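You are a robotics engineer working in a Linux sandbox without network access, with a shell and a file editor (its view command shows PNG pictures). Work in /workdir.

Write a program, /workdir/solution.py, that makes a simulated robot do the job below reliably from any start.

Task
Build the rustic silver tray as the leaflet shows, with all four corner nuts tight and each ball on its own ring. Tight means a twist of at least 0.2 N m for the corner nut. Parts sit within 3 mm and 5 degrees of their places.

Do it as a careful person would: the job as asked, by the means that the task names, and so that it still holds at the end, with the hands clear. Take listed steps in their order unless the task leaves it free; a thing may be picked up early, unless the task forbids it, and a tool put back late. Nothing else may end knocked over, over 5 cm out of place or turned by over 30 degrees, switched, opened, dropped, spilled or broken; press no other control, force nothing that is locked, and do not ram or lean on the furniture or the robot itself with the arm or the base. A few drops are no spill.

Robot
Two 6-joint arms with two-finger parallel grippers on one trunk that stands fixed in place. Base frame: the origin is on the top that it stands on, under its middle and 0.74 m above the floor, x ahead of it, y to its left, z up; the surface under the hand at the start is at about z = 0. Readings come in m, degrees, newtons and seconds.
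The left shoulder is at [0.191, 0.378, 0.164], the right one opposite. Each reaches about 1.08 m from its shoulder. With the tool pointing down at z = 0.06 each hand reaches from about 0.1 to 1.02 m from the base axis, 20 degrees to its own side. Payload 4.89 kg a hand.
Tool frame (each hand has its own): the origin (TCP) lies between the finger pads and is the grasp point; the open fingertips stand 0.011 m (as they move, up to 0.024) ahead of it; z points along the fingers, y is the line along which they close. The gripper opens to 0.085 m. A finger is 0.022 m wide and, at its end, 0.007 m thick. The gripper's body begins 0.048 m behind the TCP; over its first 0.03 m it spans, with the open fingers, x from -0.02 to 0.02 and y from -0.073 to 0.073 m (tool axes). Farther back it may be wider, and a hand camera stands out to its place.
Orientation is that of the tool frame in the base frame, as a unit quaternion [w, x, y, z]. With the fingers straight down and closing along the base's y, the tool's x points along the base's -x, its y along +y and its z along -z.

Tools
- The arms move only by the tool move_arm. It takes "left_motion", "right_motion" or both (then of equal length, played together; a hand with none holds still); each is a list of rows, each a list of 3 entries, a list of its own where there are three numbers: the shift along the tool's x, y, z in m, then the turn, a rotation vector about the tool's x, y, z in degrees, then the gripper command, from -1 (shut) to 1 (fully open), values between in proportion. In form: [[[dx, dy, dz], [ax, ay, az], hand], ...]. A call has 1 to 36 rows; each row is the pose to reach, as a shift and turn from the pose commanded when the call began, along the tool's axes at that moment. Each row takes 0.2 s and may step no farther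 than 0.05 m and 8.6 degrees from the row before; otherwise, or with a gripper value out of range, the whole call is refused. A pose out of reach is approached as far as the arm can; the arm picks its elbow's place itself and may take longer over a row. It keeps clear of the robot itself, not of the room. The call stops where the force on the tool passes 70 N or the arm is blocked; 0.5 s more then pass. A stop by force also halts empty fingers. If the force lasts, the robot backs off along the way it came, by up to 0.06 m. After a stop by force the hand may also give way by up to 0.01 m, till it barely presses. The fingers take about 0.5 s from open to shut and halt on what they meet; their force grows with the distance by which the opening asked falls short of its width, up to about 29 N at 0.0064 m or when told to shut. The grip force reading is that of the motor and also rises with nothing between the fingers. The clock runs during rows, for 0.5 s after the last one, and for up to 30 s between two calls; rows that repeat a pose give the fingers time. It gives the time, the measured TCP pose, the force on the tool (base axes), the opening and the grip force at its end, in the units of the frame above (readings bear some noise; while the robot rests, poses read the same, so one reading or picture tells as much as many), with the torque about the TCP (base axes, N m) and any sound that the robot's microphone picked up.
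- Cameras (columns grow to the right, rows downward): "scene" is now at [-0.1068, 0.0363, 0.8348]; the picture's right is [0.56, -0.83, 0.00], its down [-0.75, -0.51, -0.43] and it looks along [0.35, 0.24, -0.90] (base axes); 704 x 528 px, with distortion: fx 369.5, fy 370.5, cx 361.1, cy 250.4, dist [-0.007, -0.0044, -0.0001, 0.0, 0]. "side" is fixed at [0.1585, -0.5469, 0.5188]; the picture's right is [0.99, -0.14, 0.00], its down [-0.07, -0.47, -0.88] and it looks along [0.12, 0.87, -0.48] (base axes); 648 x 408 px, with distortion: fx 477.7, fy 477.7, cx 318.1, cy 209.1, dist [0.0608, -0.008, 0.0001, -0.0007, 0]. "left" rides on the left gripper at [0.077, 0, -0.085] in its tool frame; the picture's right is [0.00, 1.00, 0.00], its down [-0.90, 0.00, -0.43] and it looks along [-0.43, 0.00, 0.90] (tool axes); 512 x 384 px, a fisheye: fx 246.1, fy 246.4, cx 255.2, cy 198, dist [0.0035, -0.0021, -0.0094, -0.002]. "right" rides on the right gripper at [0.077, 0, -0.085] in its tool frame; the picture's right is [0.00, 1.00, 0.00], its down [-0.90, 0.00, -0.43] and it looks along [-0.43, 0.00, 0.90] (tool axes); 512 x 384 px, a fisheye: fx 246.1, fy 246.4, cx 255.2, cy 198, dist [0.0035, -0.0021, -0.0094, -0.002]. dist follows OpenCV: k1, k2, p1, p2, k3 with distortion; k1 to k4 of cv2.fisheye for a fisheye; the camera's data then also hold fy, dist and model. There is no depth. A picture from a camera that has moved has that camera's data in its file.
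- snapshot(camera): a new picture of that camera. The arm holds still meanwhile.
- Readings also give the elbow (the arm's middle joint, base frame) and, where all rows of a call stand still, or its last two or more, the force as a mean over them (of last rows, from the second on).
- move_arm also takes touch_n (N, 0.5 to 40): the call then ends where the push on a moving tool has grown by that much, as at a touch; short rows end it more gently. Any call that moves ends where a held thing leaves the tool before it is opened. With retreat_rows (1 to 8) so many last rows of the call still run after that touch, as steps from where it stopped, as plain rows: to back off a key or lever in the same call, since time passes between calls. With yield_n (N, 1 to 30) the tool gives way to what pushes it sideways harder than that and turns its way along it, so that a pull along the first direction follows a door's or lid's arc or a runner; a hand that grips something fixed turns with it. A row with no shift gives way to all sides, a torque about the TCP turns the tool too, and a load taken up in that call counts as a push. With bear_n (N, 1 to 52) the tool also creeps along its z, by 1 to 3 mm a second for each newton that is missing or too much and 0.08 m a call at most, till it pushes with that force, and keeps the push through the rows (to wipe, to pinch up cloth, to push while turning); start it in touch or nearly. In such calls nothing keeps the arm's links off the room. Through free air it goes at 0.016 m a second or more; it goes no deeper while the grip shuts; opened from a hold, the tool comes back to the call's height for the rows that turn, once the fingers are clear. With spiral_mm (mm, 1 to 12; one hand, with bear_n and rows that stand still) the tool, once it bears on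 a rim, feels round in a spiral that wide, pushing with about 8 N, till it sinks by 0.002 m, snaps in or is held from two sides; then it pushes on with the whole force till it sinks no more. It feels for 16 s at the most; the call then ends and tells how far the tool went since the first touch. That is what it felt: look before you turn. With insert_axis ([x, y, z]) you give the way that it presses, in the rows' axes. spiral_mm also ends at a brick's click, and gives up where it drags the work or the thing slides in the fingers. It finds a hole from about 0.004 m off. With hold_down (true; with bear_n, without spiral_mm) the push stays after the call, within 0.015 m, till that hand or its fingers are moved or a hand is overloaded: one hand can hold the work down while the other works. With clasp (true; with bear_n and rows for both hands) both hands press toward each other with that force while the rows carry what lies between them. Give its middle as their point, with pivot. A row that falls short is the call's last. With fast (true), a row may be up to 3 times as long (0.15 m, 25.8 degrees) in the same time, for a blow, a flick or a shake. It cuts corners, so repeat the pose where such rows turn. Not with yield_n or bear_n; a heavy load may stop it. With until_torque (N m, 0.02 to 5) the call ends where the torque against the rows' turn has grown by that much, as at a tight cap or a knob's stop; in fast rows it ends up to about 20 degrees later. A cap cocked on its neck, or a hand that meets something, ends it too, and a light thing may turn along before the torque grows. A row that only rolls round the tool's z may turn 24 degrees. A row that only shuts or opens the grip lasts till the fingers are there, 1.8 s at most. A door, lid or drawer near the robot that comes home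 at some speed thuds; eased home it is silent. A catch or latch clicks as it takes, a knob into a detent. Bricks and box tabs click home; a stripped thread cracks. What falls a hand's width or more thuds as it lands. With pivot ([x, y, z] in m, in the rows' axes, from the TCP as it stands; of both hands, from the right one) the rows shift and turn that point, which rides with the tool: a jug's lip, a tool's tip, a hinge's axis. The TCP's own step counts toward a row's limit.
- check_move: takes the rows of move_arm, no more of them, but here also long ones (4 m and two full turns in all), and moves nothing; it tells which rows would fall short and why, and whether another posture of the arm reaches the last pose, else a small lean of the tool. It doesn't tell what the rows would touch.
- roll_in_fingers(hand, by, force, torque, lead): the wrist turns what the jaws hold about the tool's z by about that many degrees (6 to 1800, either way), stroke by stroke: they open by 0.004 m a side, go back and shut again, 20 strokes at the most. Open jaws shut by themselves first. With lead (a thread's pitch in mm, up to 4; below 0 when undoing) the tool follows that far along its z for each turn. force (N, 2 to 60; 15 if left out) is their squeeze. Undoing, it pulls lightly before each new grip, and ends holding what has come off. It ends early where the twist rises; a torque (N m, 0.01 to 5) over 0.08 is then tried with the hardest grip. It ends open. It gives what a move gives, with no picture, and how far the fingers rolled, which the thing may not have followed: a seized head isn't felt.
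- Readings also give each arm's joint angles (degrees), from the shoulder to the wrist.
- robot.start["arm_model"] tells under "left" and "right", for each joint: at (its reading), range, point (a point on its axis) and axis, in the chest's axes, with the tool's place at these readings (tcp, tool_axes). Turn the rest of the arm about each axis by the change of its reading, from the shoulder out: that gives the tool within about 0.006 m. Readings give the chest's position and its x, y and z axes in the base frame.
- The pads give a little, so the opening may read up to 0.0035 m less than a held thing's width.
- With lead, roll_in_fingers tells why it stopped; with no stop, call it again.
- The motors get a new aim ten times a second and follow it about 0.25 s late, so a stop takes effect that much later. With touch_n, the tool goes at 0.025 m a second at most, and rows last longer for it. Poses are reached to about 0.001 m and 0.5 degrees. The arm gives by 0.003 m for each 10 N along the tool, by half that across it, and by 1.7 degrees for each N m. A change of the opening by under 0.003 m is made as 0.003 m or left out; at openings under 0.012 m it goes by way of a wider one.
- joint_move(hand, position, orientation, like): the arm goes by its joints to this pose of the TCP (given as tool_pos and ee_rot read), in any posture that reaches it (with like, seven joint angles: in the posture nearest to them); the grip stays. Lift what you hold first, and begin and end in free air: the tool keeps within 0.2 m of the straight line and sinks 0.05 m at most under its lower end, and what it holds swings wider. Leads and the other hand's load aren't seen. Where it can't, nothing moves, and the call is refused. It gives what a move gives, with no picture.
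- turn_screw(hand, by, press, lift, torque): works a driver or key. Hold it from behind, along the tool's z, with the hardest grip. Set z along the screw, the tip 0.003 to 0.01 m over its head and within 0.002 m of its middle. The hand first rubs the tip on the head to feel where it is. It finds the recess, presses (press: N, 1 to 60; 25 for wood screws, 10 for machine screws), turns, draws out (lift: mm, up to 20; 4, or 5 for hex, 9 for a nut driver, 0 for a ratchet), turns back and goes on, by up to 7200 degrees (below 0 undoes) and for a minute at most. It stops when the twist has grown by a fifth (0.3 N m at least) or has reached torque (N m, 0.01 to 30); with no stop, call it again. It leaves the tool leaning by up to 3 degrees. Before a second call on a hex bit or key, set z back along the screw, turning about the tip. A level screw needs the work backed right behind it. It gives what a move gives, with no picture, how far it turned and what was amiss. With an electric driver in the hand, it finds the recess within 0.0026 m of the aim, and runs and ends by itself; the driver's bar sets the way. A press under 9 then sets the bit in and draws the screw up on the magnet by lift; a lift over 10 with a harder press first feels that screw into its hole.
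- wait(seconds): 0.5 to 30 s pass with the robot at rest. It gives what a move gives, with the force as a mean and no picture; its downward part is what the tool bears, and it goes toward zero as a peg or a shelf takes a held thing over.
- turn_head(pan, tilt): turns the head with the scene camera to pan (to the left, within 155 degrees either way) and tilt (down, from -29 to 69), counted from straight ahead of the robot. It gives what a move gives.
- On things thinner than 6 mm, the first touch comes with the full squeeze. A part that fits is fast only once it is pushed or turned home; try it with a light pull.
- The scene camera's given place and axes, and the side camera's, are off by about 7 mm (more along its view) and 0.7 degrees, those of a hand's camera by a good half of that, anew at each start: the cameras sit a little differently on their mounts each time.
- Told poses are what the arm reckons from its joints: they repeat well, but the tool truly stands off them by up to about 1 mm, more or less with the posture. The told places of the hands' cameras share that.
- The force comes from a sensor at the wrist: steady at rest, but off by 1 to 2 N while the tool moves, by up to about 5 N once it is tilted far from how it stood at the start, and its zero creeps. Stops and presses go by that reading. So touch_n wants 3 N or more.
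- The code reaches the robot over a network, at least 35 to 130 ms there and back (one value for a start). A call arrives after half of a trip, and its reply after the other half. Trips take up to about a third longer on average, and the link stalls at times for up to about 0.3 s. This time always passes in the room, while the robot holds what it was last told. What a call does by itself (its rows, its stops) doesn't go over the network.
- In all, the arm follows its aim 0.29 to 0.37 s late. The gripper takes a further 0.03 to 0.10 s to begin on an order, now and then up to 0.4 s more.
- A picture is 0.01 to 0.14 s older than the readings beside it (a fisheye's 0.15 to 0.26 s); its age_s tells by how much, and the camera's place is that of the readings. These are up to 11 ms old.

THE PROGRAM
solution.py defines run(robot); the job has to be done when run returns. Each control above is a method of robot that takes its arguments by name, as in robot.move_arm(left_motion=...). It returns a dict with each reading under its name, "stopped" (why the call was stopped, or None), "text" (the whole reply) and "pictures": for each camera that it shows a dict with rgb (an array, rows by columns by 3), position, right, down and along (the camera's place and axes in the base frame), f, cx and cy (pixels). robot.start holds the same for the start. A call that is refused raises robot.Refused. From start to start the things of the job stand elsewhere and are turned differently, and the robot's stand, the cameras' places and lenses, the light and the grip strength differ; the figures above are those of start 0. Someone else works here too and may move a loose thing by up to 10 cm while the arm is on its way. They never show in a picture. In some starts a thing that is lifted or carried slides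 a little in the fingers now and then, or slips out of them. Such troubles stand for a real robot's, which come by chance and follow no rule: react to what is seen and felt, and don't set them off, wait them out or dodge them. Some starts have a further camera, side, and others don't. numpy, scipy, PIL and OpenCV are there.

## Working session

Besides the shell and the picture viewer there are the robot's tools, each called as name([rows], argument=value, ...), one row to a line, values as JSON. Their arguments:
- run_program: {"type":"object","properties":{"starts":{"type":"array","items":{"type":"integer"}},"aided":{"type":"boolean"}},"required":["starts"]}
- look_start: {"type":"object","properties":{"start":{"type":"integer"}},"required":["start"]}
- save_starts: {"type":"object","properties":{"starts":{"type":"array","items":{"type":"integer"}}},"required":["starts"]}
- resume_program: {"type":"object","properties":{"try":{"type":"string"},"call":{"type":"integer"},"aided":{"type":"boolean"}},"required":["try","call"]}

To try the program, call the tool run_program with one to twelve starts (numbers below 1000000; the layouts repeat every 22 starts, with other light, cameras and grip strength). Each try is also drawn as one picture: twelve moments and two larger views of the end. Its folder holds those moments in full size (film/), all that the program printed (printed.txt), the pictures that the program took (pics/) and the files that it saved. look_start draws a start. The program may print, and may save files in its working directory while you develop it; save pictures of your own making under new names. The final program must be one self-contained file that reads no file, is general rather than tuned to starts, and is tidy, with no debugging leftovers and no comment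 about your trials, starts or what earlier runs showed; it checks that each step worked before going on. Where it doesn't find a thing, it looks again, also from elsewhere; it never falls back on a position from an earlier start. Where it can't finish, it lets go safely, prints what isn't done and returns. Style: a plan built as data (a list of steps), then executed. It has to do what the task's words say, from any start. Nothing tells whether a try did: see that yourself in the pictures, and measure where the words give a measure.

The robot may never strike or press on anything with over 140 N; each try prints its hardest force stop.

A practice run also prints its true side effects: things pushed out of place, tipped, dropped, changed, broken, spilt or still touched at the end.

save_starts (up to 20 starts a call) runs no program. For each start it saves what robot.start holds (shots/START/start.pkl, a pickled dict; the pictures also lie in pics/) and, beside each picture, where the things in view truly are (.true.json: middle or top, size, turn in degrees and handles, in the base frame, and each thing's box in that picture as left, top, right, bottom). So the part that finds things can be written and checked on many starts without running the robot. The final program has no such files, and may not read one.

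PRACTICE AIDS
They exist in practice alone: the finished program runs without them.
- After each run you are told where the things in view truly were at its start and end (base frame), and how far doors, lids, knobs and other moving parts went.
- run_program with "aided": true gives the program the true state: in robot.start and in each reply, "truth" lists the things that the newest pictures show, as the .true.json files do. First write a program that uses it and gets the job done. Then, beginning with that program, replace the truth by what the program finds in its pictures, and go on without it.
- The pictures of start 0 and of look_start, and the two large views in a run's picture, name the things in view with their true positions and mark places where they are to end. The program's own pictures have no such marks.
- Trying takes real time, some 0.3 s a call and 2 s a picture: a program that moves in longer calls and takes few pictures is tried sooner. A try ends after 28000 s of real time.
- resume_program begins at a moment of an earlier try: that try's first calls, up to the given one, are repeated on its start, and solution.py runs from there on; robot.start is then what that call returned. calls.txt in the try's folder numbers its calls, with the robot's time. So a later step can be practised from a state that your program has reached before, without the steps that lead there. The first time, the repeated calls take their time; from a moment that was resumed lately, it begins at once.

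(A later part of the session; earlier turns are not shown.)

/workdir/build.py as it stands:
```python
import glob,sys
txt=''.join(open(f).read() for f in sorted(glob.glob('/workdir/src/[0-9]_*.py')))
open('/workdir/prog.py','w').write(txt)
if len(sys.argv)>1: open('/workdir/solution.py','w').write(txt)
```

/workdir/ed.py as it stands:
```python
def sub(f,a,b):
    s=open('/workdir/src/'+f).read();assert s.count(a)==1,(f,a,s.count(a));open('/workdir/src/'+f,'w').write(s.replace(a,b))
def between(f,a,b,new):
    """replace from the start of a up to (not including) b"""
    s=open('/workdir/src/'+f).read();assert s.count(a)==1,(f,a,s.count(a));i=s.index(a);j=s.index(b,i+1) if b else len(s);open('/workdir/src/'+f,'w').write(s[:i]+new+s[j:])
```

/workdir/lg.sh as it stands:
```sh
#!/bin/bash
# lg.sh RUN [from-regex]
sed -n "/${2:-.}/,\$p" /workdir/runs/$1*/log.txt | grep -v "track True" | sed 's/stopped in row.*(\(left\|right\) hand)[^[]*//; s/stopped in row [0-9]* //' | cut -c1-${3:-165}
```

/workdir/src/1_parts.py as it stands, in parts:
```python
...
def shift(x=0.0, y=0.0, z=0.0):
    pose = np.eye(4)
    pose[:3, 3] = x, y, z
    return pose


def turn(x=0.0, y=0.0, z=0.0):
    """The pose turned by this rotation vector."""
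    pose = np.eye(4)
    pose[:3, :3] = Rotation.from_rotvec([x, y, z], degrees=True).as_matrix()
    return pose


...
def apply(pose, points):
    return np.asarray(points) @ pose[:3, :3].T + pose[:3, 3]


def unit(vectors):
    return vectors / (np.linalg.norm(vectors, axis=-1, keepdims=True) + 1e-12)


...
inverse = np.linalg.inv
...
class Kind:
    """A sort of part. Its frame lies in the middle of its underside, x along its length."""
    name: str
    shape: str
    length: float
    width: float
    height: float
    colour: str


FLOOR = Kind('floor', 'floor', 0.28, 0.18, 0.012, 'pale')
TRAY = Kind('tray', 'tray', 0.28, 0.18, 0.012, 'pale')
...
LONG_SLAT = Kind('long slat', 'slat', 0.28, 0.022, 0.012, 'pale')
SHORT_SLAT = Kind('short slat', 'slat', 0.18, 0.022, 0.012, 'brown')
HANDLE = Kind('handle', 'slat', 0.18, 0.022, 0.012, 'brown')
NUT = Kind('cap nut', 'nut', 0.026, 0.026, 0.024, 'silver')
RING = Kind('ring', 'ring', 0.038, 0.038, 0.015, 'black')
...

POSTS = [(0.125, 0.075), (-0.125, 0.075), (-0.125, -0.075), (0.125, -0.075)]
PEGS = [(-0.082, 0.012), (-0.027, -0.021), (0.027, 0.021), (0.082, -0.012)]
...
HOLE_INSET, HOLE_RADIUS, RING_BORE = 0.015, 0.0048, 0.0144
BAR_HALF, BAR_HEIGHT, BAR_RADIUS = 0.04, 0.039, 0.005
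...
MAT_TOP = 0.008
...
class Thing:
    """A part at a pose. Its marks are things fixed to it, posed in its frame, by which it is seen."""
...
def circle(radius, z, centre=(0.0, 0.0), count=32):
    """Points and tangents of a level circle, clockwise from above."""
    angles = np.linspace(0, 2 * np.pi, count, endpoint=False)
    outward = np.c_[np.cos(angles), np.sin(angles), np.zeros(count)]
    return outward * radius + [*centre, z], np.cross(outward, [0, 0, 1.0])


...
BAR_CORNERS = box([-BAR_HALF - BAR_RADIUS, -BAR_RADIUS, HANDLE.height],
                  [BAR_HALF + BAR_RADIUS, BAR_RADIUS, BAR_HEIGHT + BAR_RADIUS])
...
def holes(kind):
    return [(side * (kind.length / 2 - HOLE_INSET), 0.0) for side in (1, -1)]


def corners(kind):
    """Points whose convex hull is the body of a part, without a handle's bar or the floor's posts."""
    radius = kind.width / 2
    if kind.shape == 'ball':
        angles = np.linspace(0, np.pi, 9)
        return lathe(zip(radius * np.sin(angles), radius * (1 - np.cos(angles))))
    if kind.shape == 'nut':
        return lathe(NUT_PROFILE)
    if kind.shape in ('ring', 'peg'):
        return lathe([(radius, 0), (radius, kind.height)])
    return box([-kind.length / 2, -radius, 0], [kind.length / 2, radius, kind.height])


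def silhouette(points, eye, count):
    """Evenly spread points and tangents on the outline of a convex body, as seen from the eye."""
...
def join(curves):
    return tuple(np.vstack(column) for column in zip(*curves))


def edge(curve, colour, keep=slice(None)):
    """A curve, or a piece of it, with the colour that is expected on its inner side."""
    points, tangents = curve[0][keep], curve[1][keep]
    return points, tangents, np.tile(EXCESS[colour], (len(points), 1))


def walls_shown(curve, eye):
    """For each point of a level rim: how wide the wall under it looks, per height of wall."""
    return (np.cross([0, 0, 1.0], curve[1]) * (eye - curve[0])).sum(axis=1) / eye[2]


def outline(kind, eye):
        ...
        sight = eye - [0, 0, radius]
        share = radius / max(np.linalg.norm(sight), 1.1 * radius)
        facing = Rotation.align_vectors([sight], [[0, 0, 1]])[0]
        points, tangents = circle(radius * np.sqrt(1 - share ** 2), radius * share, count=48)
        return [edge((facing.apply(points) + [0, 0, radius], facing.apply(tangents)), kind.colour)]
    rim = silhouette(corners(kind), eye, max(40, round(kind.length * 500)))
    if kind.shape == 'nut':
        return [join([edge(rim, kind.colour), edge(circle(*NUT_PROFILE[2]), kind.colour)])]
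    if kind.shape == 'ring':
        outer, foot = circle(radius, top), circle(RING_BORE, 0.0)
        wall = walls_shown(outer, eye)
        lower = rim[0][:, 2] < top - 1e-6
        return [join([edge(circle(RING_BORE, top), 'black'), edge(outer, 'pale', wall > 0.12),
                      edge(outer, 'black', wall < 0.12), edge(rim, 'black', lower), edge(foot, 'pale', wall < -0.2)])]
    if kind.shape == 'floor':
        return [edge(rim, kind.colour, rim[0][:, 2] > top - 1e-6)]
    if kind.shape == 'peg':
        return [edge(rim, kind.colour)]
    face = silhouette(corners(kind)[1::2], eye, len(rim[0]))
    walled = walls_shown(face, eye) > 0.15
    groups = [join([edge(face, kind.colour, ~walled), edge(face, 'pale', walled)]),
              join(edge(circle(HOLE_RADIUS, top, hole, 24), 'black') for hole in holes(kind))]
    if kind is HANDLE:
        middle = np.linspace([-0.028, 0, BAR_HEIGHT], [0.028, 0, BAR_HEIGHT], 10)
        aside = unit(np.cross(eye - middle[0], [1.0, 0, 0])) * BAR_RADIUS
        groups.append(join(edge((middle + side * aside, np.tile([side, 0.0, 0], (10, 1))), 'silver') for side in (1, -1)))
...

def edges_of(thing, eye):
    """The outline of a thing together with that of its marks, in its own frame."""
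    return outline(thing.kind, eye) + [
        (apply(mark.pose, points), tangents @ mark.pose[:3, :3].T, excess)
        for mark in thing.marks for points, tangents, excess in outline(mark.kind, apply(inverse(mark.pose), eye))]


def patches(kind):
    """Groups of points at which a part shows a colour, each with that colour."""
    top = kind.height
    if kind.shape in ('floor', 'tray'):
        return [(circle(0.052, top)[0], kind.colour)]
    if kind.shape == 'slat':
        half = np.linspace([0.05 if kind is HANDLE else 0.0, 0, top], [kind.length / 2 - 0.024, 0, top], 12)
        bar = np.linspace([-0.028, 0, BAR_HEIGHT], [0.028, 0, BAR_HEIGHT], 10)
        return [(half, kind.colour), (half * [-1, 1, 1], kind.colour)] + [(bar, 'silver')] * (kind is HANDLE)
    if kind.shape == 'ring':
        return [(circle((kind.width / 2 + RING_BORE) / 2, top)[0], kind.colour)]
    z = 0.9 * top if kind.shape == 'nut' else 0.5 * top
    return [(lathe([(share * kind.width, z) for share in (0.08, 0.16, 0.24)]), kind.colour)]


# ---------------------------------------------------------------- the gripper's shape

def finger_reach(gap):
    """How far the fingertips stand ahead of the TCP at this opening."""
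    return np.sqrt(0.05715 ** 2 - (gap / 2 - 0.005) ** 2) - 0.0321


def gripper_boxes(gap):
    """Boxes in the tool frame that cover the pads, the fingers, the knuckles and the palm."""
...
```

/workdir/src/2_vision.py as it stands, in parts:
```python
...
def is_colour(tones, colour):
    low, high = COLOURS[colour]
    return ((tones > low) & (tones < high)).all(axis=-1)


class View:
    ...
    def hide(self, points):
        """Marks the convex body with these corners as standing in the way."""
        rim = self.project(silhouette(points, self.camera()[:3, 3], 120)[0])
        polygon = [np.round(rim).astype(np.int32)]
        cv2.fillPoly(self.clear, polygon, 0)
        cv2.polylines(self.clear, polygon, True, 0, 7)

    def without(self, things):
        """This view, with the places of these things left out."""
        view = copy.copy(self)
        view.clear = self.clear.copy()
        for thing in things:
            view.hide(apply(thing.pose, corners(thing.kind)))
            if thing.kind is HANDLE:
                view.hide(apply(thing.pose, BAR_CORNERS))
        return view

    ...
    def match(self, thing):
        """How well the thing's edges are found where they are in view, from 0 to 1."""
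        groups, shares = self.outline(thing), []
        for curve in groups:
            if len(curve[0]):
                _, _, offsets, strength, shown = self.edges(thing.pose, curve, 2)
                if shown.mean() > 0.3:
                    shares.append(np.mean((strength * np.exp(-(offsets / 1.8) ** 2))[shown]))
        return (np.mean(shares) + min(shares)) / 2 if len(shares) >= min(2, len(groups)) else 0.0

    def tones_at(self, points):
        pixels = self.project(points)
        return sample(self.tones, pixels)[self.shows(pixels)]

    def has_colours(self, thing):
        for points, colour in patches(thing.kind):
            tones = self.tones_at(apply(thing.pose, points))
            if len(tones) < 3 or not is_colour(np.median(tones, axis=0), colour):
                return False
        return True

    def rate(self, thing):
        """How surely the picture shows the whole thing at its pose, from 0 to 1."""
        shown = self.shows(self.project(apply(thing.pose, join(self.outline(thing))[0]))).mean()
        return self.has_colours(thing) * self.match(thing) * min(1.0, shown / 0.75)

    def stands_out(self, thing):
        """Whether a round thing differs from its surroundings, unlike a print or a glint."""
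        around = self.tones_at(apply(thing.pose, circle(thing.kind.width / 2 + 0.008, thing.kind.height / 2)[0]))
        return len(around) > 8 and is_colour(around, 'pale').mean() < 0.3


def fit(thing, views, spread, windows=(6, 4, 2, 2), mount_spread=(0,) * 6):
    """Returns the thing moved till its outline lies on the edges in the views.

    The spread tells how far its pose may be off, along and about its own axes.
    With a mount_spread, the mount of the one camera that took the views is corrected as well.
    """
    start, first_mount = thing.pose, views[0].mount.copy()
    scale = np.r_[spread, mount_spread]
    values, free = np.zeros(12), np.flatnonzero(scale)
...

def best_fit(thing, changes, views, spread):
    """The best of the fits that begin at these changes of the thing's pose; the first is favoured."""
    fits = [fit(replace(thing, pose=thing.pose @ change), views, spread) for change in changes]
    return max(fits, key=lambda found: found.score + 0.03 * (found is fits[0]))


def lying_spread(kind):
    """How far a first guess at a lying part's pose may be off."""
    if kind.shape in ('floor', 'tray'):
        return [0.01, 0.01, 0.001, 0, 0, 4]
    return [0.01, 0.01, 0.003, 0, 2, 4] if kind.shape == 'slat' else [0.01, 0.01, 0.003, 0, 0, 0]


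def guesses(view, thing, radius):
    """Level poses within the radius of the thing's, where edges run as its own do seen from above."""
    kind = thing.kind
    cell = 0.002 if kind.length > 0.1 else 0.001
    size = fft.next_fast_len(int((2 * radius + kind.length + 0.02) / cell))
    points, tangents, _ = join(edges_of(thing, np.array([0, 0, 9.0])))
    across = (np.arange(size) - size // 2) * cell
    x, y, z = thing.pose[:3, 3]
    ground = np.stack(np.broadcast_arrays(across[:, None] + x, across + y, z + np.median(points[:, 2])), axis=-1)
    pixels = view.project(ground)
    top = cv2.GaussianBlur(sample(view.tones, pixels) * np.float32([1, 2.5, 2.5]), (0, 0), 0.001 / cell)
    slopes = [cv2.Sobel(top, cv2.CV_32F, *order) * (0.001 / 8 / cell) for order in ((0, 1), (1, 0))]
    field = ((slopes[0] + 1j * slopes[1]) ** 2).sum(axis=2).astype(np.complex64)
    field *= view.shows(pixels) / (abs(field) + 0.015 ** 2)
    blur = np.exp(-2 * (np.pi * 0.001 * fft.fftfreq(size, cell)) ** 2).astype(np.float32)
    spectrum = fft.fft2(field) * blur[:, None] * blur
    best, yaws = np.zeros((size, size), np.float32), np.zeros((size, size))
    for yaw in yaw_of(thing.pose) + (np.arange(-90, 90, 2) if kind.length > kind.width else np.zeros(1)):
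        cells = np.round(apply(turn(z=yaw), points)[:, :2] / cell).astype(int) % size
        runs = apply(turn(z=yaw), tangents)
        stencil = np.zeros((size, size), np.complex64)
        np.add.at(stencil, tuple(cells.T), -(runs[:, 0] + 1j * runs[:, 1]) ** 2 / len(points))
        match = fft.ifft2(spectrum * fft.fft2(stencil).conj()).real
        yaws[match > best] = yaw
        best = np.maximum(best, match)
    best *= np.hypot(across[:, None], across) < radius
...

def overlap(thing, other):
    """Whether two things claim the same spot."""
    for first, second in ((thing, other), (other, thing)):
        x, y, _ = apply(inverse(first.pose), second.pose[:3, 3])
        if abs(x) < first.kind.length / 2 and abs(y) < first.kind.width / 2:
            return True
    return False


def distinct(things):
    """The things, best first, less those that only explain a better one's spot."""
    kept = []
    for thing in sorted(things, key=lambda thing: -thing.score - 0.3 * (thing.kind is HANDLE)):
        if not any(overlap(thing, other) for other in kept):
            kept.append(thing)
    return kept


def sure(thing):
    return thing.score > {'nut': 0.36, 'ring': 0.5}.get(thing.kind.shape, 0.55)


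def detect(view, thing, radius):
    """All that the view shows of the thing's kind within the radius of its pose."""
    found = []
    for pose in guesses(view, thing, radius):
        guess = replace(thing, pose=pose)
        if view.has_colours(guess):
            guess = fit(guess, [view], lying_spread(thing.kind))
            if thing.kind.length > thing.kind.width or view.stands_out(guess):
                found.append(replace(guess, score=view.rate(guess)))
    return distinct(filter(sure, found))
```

```bash
cd /workdir && ./lg.sh 024_start7 "step 13" 150 | head -24; sed -n '/step 19/,$p' runs/024_start8/log.txt | cut -c1-130 | head -16;  sed -n '/step 17/,$p' runs/024_start10/log.txt | cut -c1-130 | head -18; sed -n '1,16p' runs/024_start7/log.txt | grep "nut"
```

```text
[407] == step 13 cap nut 4 clock 979.0 real 706
[409]   note [('small silver ball', '(304.9,-93.9,6.7 y-0.00 t0.0)', np.float64(0.95)), ('large silver ball', '(231.2,-93.5,8.0 y-0.00 t0.0)', np.floa
[411]   note [('large silver ball', '(231.2,-92.6,8.4 y-0.00 t0.0)', np.float64(0.97)), ('small silver ball', '(304.6,-93.2,7.0 y-0.00 t0.0)', np.floa
[413]   note []
[415]   note []
[417]   note [('cap nut', '(259.5,-686.8,7.8 y-0.00 t0.0)', np.float64(0.46)), ('cap nut', '(273.2,-687.7,8.3 y-0.00 t0.0)', np.float64(0.37))]
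[417] choose cap nut right cost 4.28 (259.5,-686.8,7.8 y-0.00 t0.0) tool (259.5,-686.8,35.3 y-0.00 t0.0) -> (265.1,192.2,88.2 y179.22 t0.0)
[423]   note []
[425]   note []
[425]   examine False (259.5,-686.8,7.8 y-0.00 t0.0) 0.46
[425] choose cap nut right cost 3.77 (273.2,-687.7,8.3 y-0.00 t0.0) tool (273.2,-687.7,35.7 y-0.00 t0.0) -> (265.1,192.2,88.2 y179.22 t0.0)
[431]   note []
[433]   note [('cap nut', '(207.4,-636.0,7.7 y-0.00 t0.0)', np.float64(0.41))]
[433]   examine False (273.2,-687.7,8.3 y-0.00 t0.0) 0.37
[433] choose cap nut right cost 3.77 (207.4,-636.0,7.7 y-0.00 t0.0) tool (207.4,-636.0,35.2 y-0.00 t0.0) -> (265.1,192.2,88.2 y179.22 t0.0)
[439]   note []
[441]   note []
[441]   examine False (207.4,-636.0,7.7 y-0.00 t0.0) 0.41
[443]   note [('small silver ball', '(305.0,-93.9,6.5 y-0.00 t0.0)', np.float64(0.93)), ('large silver ball', '(231.3,-93.4,7.9 y-0.00 t0.0)', np.floa
[445]   note [('large silver ball', '(231.3,-92.3,8.3 y-0.00 t0.0)', np.float64(0.97)), ('small silver ball', '(304.6,-92.9,7.1 y-0.00 t0.0)', np.floa
[447]   note []
[449]   note []
[451]   note [('cap nut', '(258.2,-686.1,7.8 y-0.00 t0.0)', np.float64(0.42))]
[451] choose cap nut right cost 3.77 (258.2,-686.1,7.8 y-0.00 t0.0) tool (258.2,-686.1,35.3 y-0.00 t0.0) -> (265.1,192.2,88.2 y179.22 t0.0)
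[624] == step 19 large silver ball clock 1313.3 real 955
[624] choose large silver ball right cost 0.86 (331.5,-643.0,7.5 y-0.00 t0.0) tool (331.5,-643.0,43.7 y-0.00 t0.0) -> (339.3,-219.
[628]   examine True (331.4,-643.0,11.4 y-0.00 t0.0) 0.92
[633]   held [-0.28  0.22 36.68 -0.   -0.    0.  ] 0.67 gap 0.0557 TRUE-est [ 0.3 -0.3  0.8] tilt 1
[635]   misfit 2.77 inspect 0.31 [-2.77  0.   -0.    0.   -0.    0.  ]
[635]   held [-0.28  0.22 36.68  0.   -0.   -0.  ] 0.67 gap 0.0557 TRUE-est [ 0.5 -0.4 -4.8] tilt 1
[635]   track False 1 (373.5,-220.3,0.4 y-38.60 t0.0) 0.57
[637]   track False 1 (373.5,-220.3,0.4 y-38.60 t0.0) 0.57
[639]   track False 1 (373.5,-220.3,0.4 y-38.60 t0.0) 0.57
[642]   track False 1 (373.5,-220.3,0.4 y-38.60 t0.0) 0.57
[644]   track True 1 (374.5,-218.5,0.5 y-37.35 t0.0) 0.63
[647]   misfit 4.53 inspect 0.39 [-4.53  0.    0.   -0.   -0.   -0.  ]
[647]   held [-4.82  0.22 36.68  0.   -0.    0.  ] 0.39 gap 0.0557 TRUE-est [ 4.4  0.1 -7.3] tilt 1
[647]   track False 2 (374.5,-218.5,0.5 y-37.35 t0.0) 0.63
[647] ## large silver ball: the tray has moved
[653] choose large silver ball right cost 0.86 (331.3,-642.5,7.0 y179.77 t0.4) tool (331.5,-642.4,43.2 y-0.23 t0.3) -> (340.3,-218
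[595] == step 17 ring 4 clock 1254.5 real 923
[595] choose ring right cost 2.67 (495.9,-578.3,7.3 y-0.00 t0.0) tool (495.9,-578.3,33.6 y-0.00 t0.0) -> (426.7,-264.5,38.1 y-33.1
[599]   examine True (495.0,-578.4,8.3 y-0.00 t0.0) 0.70
[604]   held [-1.11  0.31 26.28  0.    0.    0.  ] 0.59 gap 0.0381 TRUE-est [ 0.9 -0.5  0. ] tilt 1
[606]   held [-1.11  0.31 26.28  0.    0.    0.  ] 0.59 gap 0.0381 TRUE-est [ 0.  -0.3  0.2] tilt 1
[606]   track True 1 (364.5,-209.4,-1.0 y-33.17 t0.0) 0.60
[611]   held [-1.11  0.31 26.28  0.    0.    0.  ] 0.59 gap 0.0381 TRUE-est [ 0.4 -0.6  0.5] tilt 0
[611]   track True 2 (364.5,-209.1,-0.5 y-33.23 t0.0) 0.68
[611]   misfit 0.67 line_up 0.59 [-0.45  0.5  64.5   0.07 -0.22  0.13]
[613]   touch (425.9,-264.3,38.4 y-33.10 t0.3) dz 3.1
[613]   pressed True 0.1 misfit 0.77
[616]   track False 1 (364.5,-209.1,-0.5 y-33.23 t0.0) 0.68
[618]   track False 1 (364.5,-209.1,-0.5 y-33.23 t0.0) 0.68
[620]   track False 1 (364.5,-209.1,-0.5 y-33.23 t0.0) 0.68
[622]   track False 1 (364.5,-209.1,-0.5 y-33.23 t0.0) 0.68
[624]   track False 1 (364.5,-209.1,-0.5 y-33.23 t0.0) 0.68
[624] ## ring 4: the tray is not in sight
[628]   note []
   cap nut: (377.6,80.3,7.5 y-0.00 t0.0)0.62 (304.2,26.9,7.1 y-0.00 t0.0)0.61 (259.0,-618.7,8.1 y-0.00 t0.0)0.44 (229.1,24.3,7.4 y-0.00 t0.0)0.44
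```

```bash
cd /workdir && python3 vv.py 3 600 24.7:409r 24.7:417r 24.7:433r
```

```text
(no output)
```

View /workdir/v/m1.png

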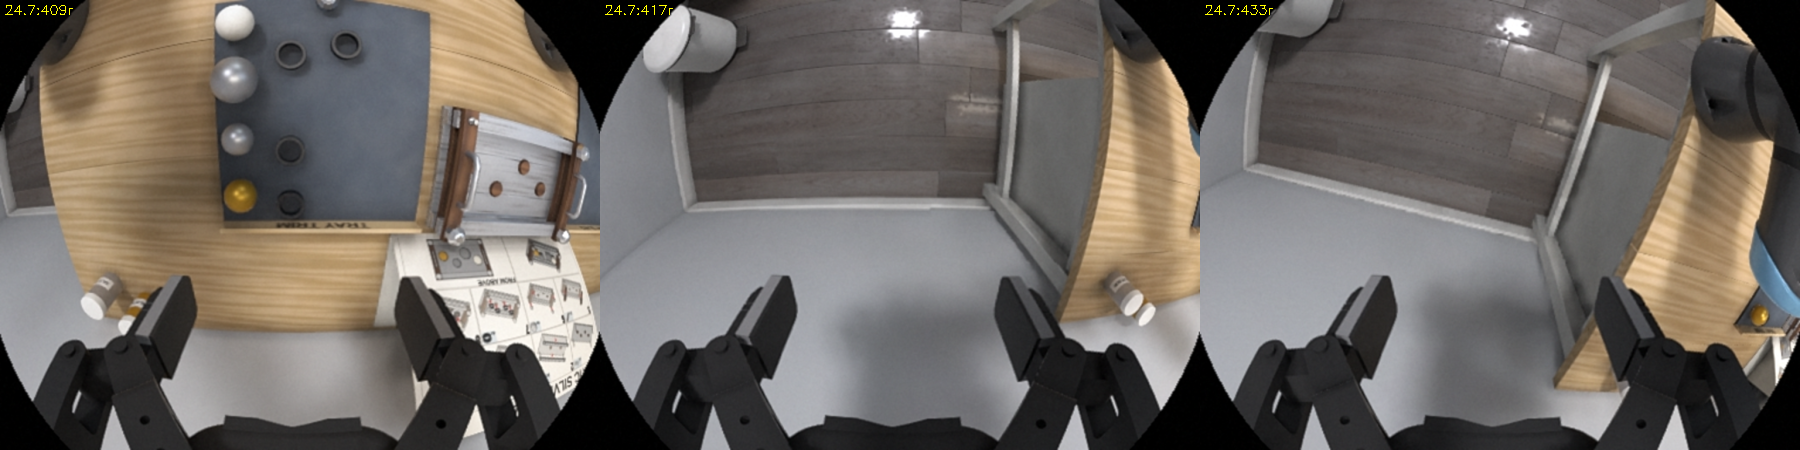

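```bash
cd /workdir && cp -r src src_v1 && cat > e1.py <<'E'
from ed import *
f='1_parts.py'
sub(f,'''    height: float
    colour: str

''','''    height: float
    colour: str
    upright: 'Kind' = None

''')
sub(f,'''POSTS = [(0.125''','''# What a part is seen and gripped as once it has fallen on its side.
TOPPLED = {kind: Kind(f'{kind.name} on its side', 'toppled', *size, kind.colour, kind) for kind, size in [
    (LONG_SLAT, (0.28, 0.012, 0.022)), (SHORT_SLAT, (0.18, 0.012, 0.022)), (HANDLE, (0.18, 0.012, 0.022)),
    (RING, (0.038, 0.015, 0.038)), (NUT, (0.024, 0.026, 0.026))]}

POSTS = [(0.125''')
sub(f,'''def corners(kind):
    """Points whose convex hull is the body of a part, without a handle's bar or the floor's posts."""
    radius = kind.width / 2
''','''def stance(kind):
    """The pose of the part itself in the frame of a kind, which differs once it has toppled."""
    if kind.upright is None:
        return np.eye(4)
    fall = turn(y=90) if kind.upright is NUT else turn(x=90)
    return shift(z=kind.height / 2) @ fall @ shift(z=-kind.upright.height / 2)


def has_bar(kind):
    return HANDLE in (kind, kind.upright)


def is_round(kind):
    return kind.length == kind.width


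def bar_axis(kind):
    return apply(stance(kind), np.linspace([-0.028, 0, BAR_HEIGHT], [0.028, 0, BAR_HEIGHT], 10))


def corners(kind):
    """Points whose convex hull is the body of a part, without a handle's bar or the floor's posts."""
    radius = kind.width / 2
    if kind.upright:
        return apply(stance(kind), corners(kind.upright))
''')
between(f,'''    if kind.shape == 'peg':
        return [edge(rim''','def edges_of','''    if kind.shape == 'slat':
        face = silhouette(corners(kind)[1::2], eye, len(rim[0]))
        walled = walls_shown(face, eye) > 0.15
        groups = [join([edge(face, kind.colour, ~walled), edge(face, 'pale', walled)]),
                  join(edge(circle(HOLE_RADIUS, top, hole, 24), 'black') for hole in holes(kind))]
    elif kind.length > 0.1:
        ends = abs(rim[1][:, 0]) < 0.7
        groups = [edge(rim, kind.colour, ~ends), edge(rim, kind.colour, ends)]
    else:
        groups = [edge(rim, kind.colour)]
    if has_bar(kind):
        axis = bar_axis(kind)
        aside = unit(np.cross(eye - axis[0], [1.0, 0, 0])) * BAR_RADIUS
        groups.append(join(edge((axis + side * aside, np.tile([side, 0.0, 0], (10, 1))), 'silver') for side in (1, -1)))
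    return groups


''')
between(f,'''    if kind.shape == 'slat':
        half =''','''    if kind.shape == 'ring':
        return [(circle((kind''','''    if kind.length > 0.1:
        half = np.linspace([0.05 if kind is HANDLE else 0.0, 0, top], [kind.length / 2 - 0.024, 0, top], 12)
        return [(half, kind.colour), (half * [-1, 1, 1], kind.colour)] + [(bar_axis(kind), 'silver')] * has_bar(kind)
''')
sub(f,"z = 0.9 * top if kind.shape == 'nut' else 0.5 * top","z = 0.5 * top if kind.shape == 'ball' else 0.9 * top")

f='2_vision.py'
sub(f,'''            if thing.kind is HANDLE:
                view.hide(apply(thing.pose, BAR_CORNERS))''','''            if has_bar(thing.kind):
                view.hide(apply(thing.pose @ stance(thing.kind), BAR_CORNERS))''')
sub(f,'''        return (np.mean(shares) + min(shares)) / 2 if len(shares) >= min(2, len(groups)) else 0.0
''','''        if len(shares) < min(2, len(groups)):
            return 0.0
        return np.mean(shares) if thing.kind is TRAY else (np.mean(shares) + min(shares)) / 2
''')
between(f,'''    def stands_out(self''','def fit(','''    def stands_out(self, thing):
        """Whether a thing's surroundings are other than pale, as those of a print on the leaflet are."""
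        around = self.tones_at(apply(thing.pose, circle(thing.kind.length / 2 + 0.008, thing.kind.height / 2)[0]))
        return len(around) > 8 and is_colour(around, 'pale').mean() < 0.3


''')
between(f,'def lying_spread','def guesses','''def lying_spread(kind):
    """How far a first guess at a lying part's pose may be off."""
    if kind.shape in ('floor', 'tray'):
        return [0.01, 0.01, 0.001, 0, 0, 4]
    if is_round(kind):
        return [0.01, 0.01, 0.003, 0, 0, 0]
    return [0.01, 0.01, 0.003, 0, 2, 4] if kind.length > 0.1 else [0.01, 0.01, 0.003, 0, 0, 10]


def distinct_yaws(kind):
    """The turns about the upright under which a part has to be looked for."""
    if is_round(kind):
        return np.zeros(1)
    widest = 180 if kind.upright in (NUT, HANDLE) else 90
    return np.arange(-widest, widest, 2 if kind.length > 0.1 else 10)


''')
sub(f,"(np.arange(-90, 90, 2) if kind.length > kind.width else np.zeros(1))","distinct_yaws(kind)")
between(f,'def overlap','def distinct(','''def overlap(thing, other):
    """Whether two things claim the same spot."""
    for first, second in ((thing, other), (other, thing)):
        x, y, z = apply(inverse(first.pose), second.pose[:3, 3])
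        along = abs(first.pose[:3, 0] @ second.pose[:3, 0]) > 0.97 or min(first.kind.length, second.kind.length) < 0.1
        if along and abs(x) < first.kind.length / 2 and abs(y) < max(0.011, first.kind.width / 2) and abs(z) < 0.02:
            return True
    return False


''')
sub(f,"0.3 * (thing.kind is HANDLE)","0.3 * has_bar(thing.kind)")
between(f,'def sure(thing)',None,'''def sure(thing):
    return thing.score > {NUT: 0.36, RING: 0.5, TRAY: 0.45}.get(thing.kind.upright or thing.kind, 0.55)


def detect(view, thing, radius):
    """All that the view shows of the thing's kind within the radius of its pose."""
    found = []
    for pose in guesses(view, thing, radius):
        guess = replace(thing, pose=pose)
        if view.has_colours(guess):
            guess = fit(guess, [view], lying_spread(thing.kind))
            found.append(replace(guess, score=view.rate(guess)))
    return distinct(filter(sure, found))


def measure(thing, views):
    """The thing fitted to views from two sides, in all the ways in which it can lie askew."""
    kind = thing.kind
    if kind.length < 0.1:
        return fit(thing, views, [0.005, 0.005, 0.005, 0, 0, 0 if is_round(kind) else 10])
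    middle = shift(z=kind.height / 2)
    rolls = [middle @ turn(x=roll) @ inverse(middle) for roll in (0, -22, 22)]
    return best_fit(thing, rolls, views, [0.005, 0.005, 0.005, 10, 6, 3])


def detect_anywhere(views, kind, middle, radius):
    """All that two views show of a kind near a spot, on the bench or propped up by other things."""
    long, found = kind.length > 0.1, []
    for view, z in itertools.product(views, (MAT_TOP, 0.03, 0.055)):
        likely = [Thing(kind, pose) for pose in guesses(view, Thing(kind, shift(*middle, z)), radius)]
        for guess in [thing for thing in likely if view.has_colours(thing)][:6]:
            spread = [0.01, 0.01, 0.015, 0, 8 * long, 0 if is_round(kind) else 5]
            pitches = [turn(y=pitch) for pitch in ((0, -12, 12) if long else (0,))]
            guess = best_fit(guess, pitches, views, spread, (12, 8, 4, 2))
            if long:
                moves = [replace(guess, pose=guess.pose @ shift(x)) for x in np.arange(-0.03, 0.031, 0.002)]
                guess = max(moves, key=view.match)
            if not any(overlap(guess, other) and other.score > guess.score for other in found):
                guess = measure(guess, views)
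                found.append(replace(guess, score=np.mean([view.rate(guess) for view in views])))
    return distinct(filter(sure, found))
''')
sub(f,'''def best_fit(thing, changes, views, spread):''','''def best_fit(thing, changes, views, *settings):''')
sub(f,'''views, spread) for change in changes]''','''views, *settings) for change in changes]''')
E
python3 e1.py && python3 build.py && python3 -c "import prog"; cat sim1.py | head -40
```

```text
"""offline: survey cache + plan feasibility"""
import sys,pickle,os,time
from off import *
import devrun
from devrun import ps
class FR:
    start={**pickle.load(open('shots/16/start.pkl','rb')),'arm_model':{'left':{'point':[[.06,.42]]},'right':{'point':[[.06,-.42]]}}};n=0
devrun.RB[0]=FR
def bench(r):
    b=Builder(FR);fs=pics(r[5:]);views=[v for v in map(mkview,fs) if v.tool[2,3]>.27]
    c=r+'/cache.pkl'
    if not os.path.exists(c):
        fl=[f for v in views for f in detect(v,Thing(FLOOR,shift(*v.tool[:2,3]),marks=BARE_PEGS),.2)]
        b.tray=distinct(fl)[0];seen=[]
        for v in views: seen+=b.note(v,KIT,v.tool[:2,3],.23)
        ends=[abs(t.pose[0,0])*.14+t.pose[0,3] for t in seen if t.kind is LONG_SLAT];b.back=np.median(ends)+.012
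        seen=distinct(t for t in seen if t.pose[0,3]<b.back+.01)
        b.loose=[t for k,n in KIT.items() for t in [t for t in seen if t.kind is k][:n]]
        pickle.dump((b.tray,b.back,b.loose),open(c,'wb'))
    b.tray,b.back,b.loose=pickle.load(open(c,'rb'));b.map_bench(views);b.overviews=views;return b
if __name__=='__main__':
  ims=[]
  for r in sorted(glob.glob('runs/008_*')):
    if len(sys.argv)>1 and r.split('start')[1] not in sys.argv[1:]: continue
    b=bench(r);t0=time.time();path=b.floor_path();t1=time.time()-t0
    print(r[9:],'back %.3f'%b.back,len(b.loose),ps(path[0]),'->',ps(path[-1]),len(path),'strain %.1f'%b.post_strain(path[-1]),'room %.3f min %.3f'%(b.margin(FLOOR,path[-1]),b.margin(FLOOR,np.array(path[1:] or path)).min()),'%.1fs'%t1)
    b.tray=replace(b.tray,pose=path[-1]);out=[]
    for st in make_plan()[2:]:
        k,pl=st.arguments;t0=time.time()
        if not any(t.kind is k for t in b.loose): out.append('none');continue
        try: ro,spot=b.choose(k,pl)
        except Trouble: out.append('FAIL');continue
        s=ro.arm.hand[0]+'%.1f'%ro.cost
        b.loose.remove(ro.thing);b.taken.append(ro.thing)
        if spot is not None:
            ro=b.route_to_tray(Thing(k,spot),pl);s+='>'+ro.arm.hand[0]+'%.1f'%ro.cost
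        if k is NUT:
            f,l=stroke_range(ro.arm,b.tray.pose@pl@ro.leave_spin@ro.grip,b.obstacles());s+=f'({l-f},{time.time()-t0:.0f}s)'
        out.append(s);b.mount(Thing(k,b.tray.pose@pl))
    print('   ',' '.join(out),flush=True)
```

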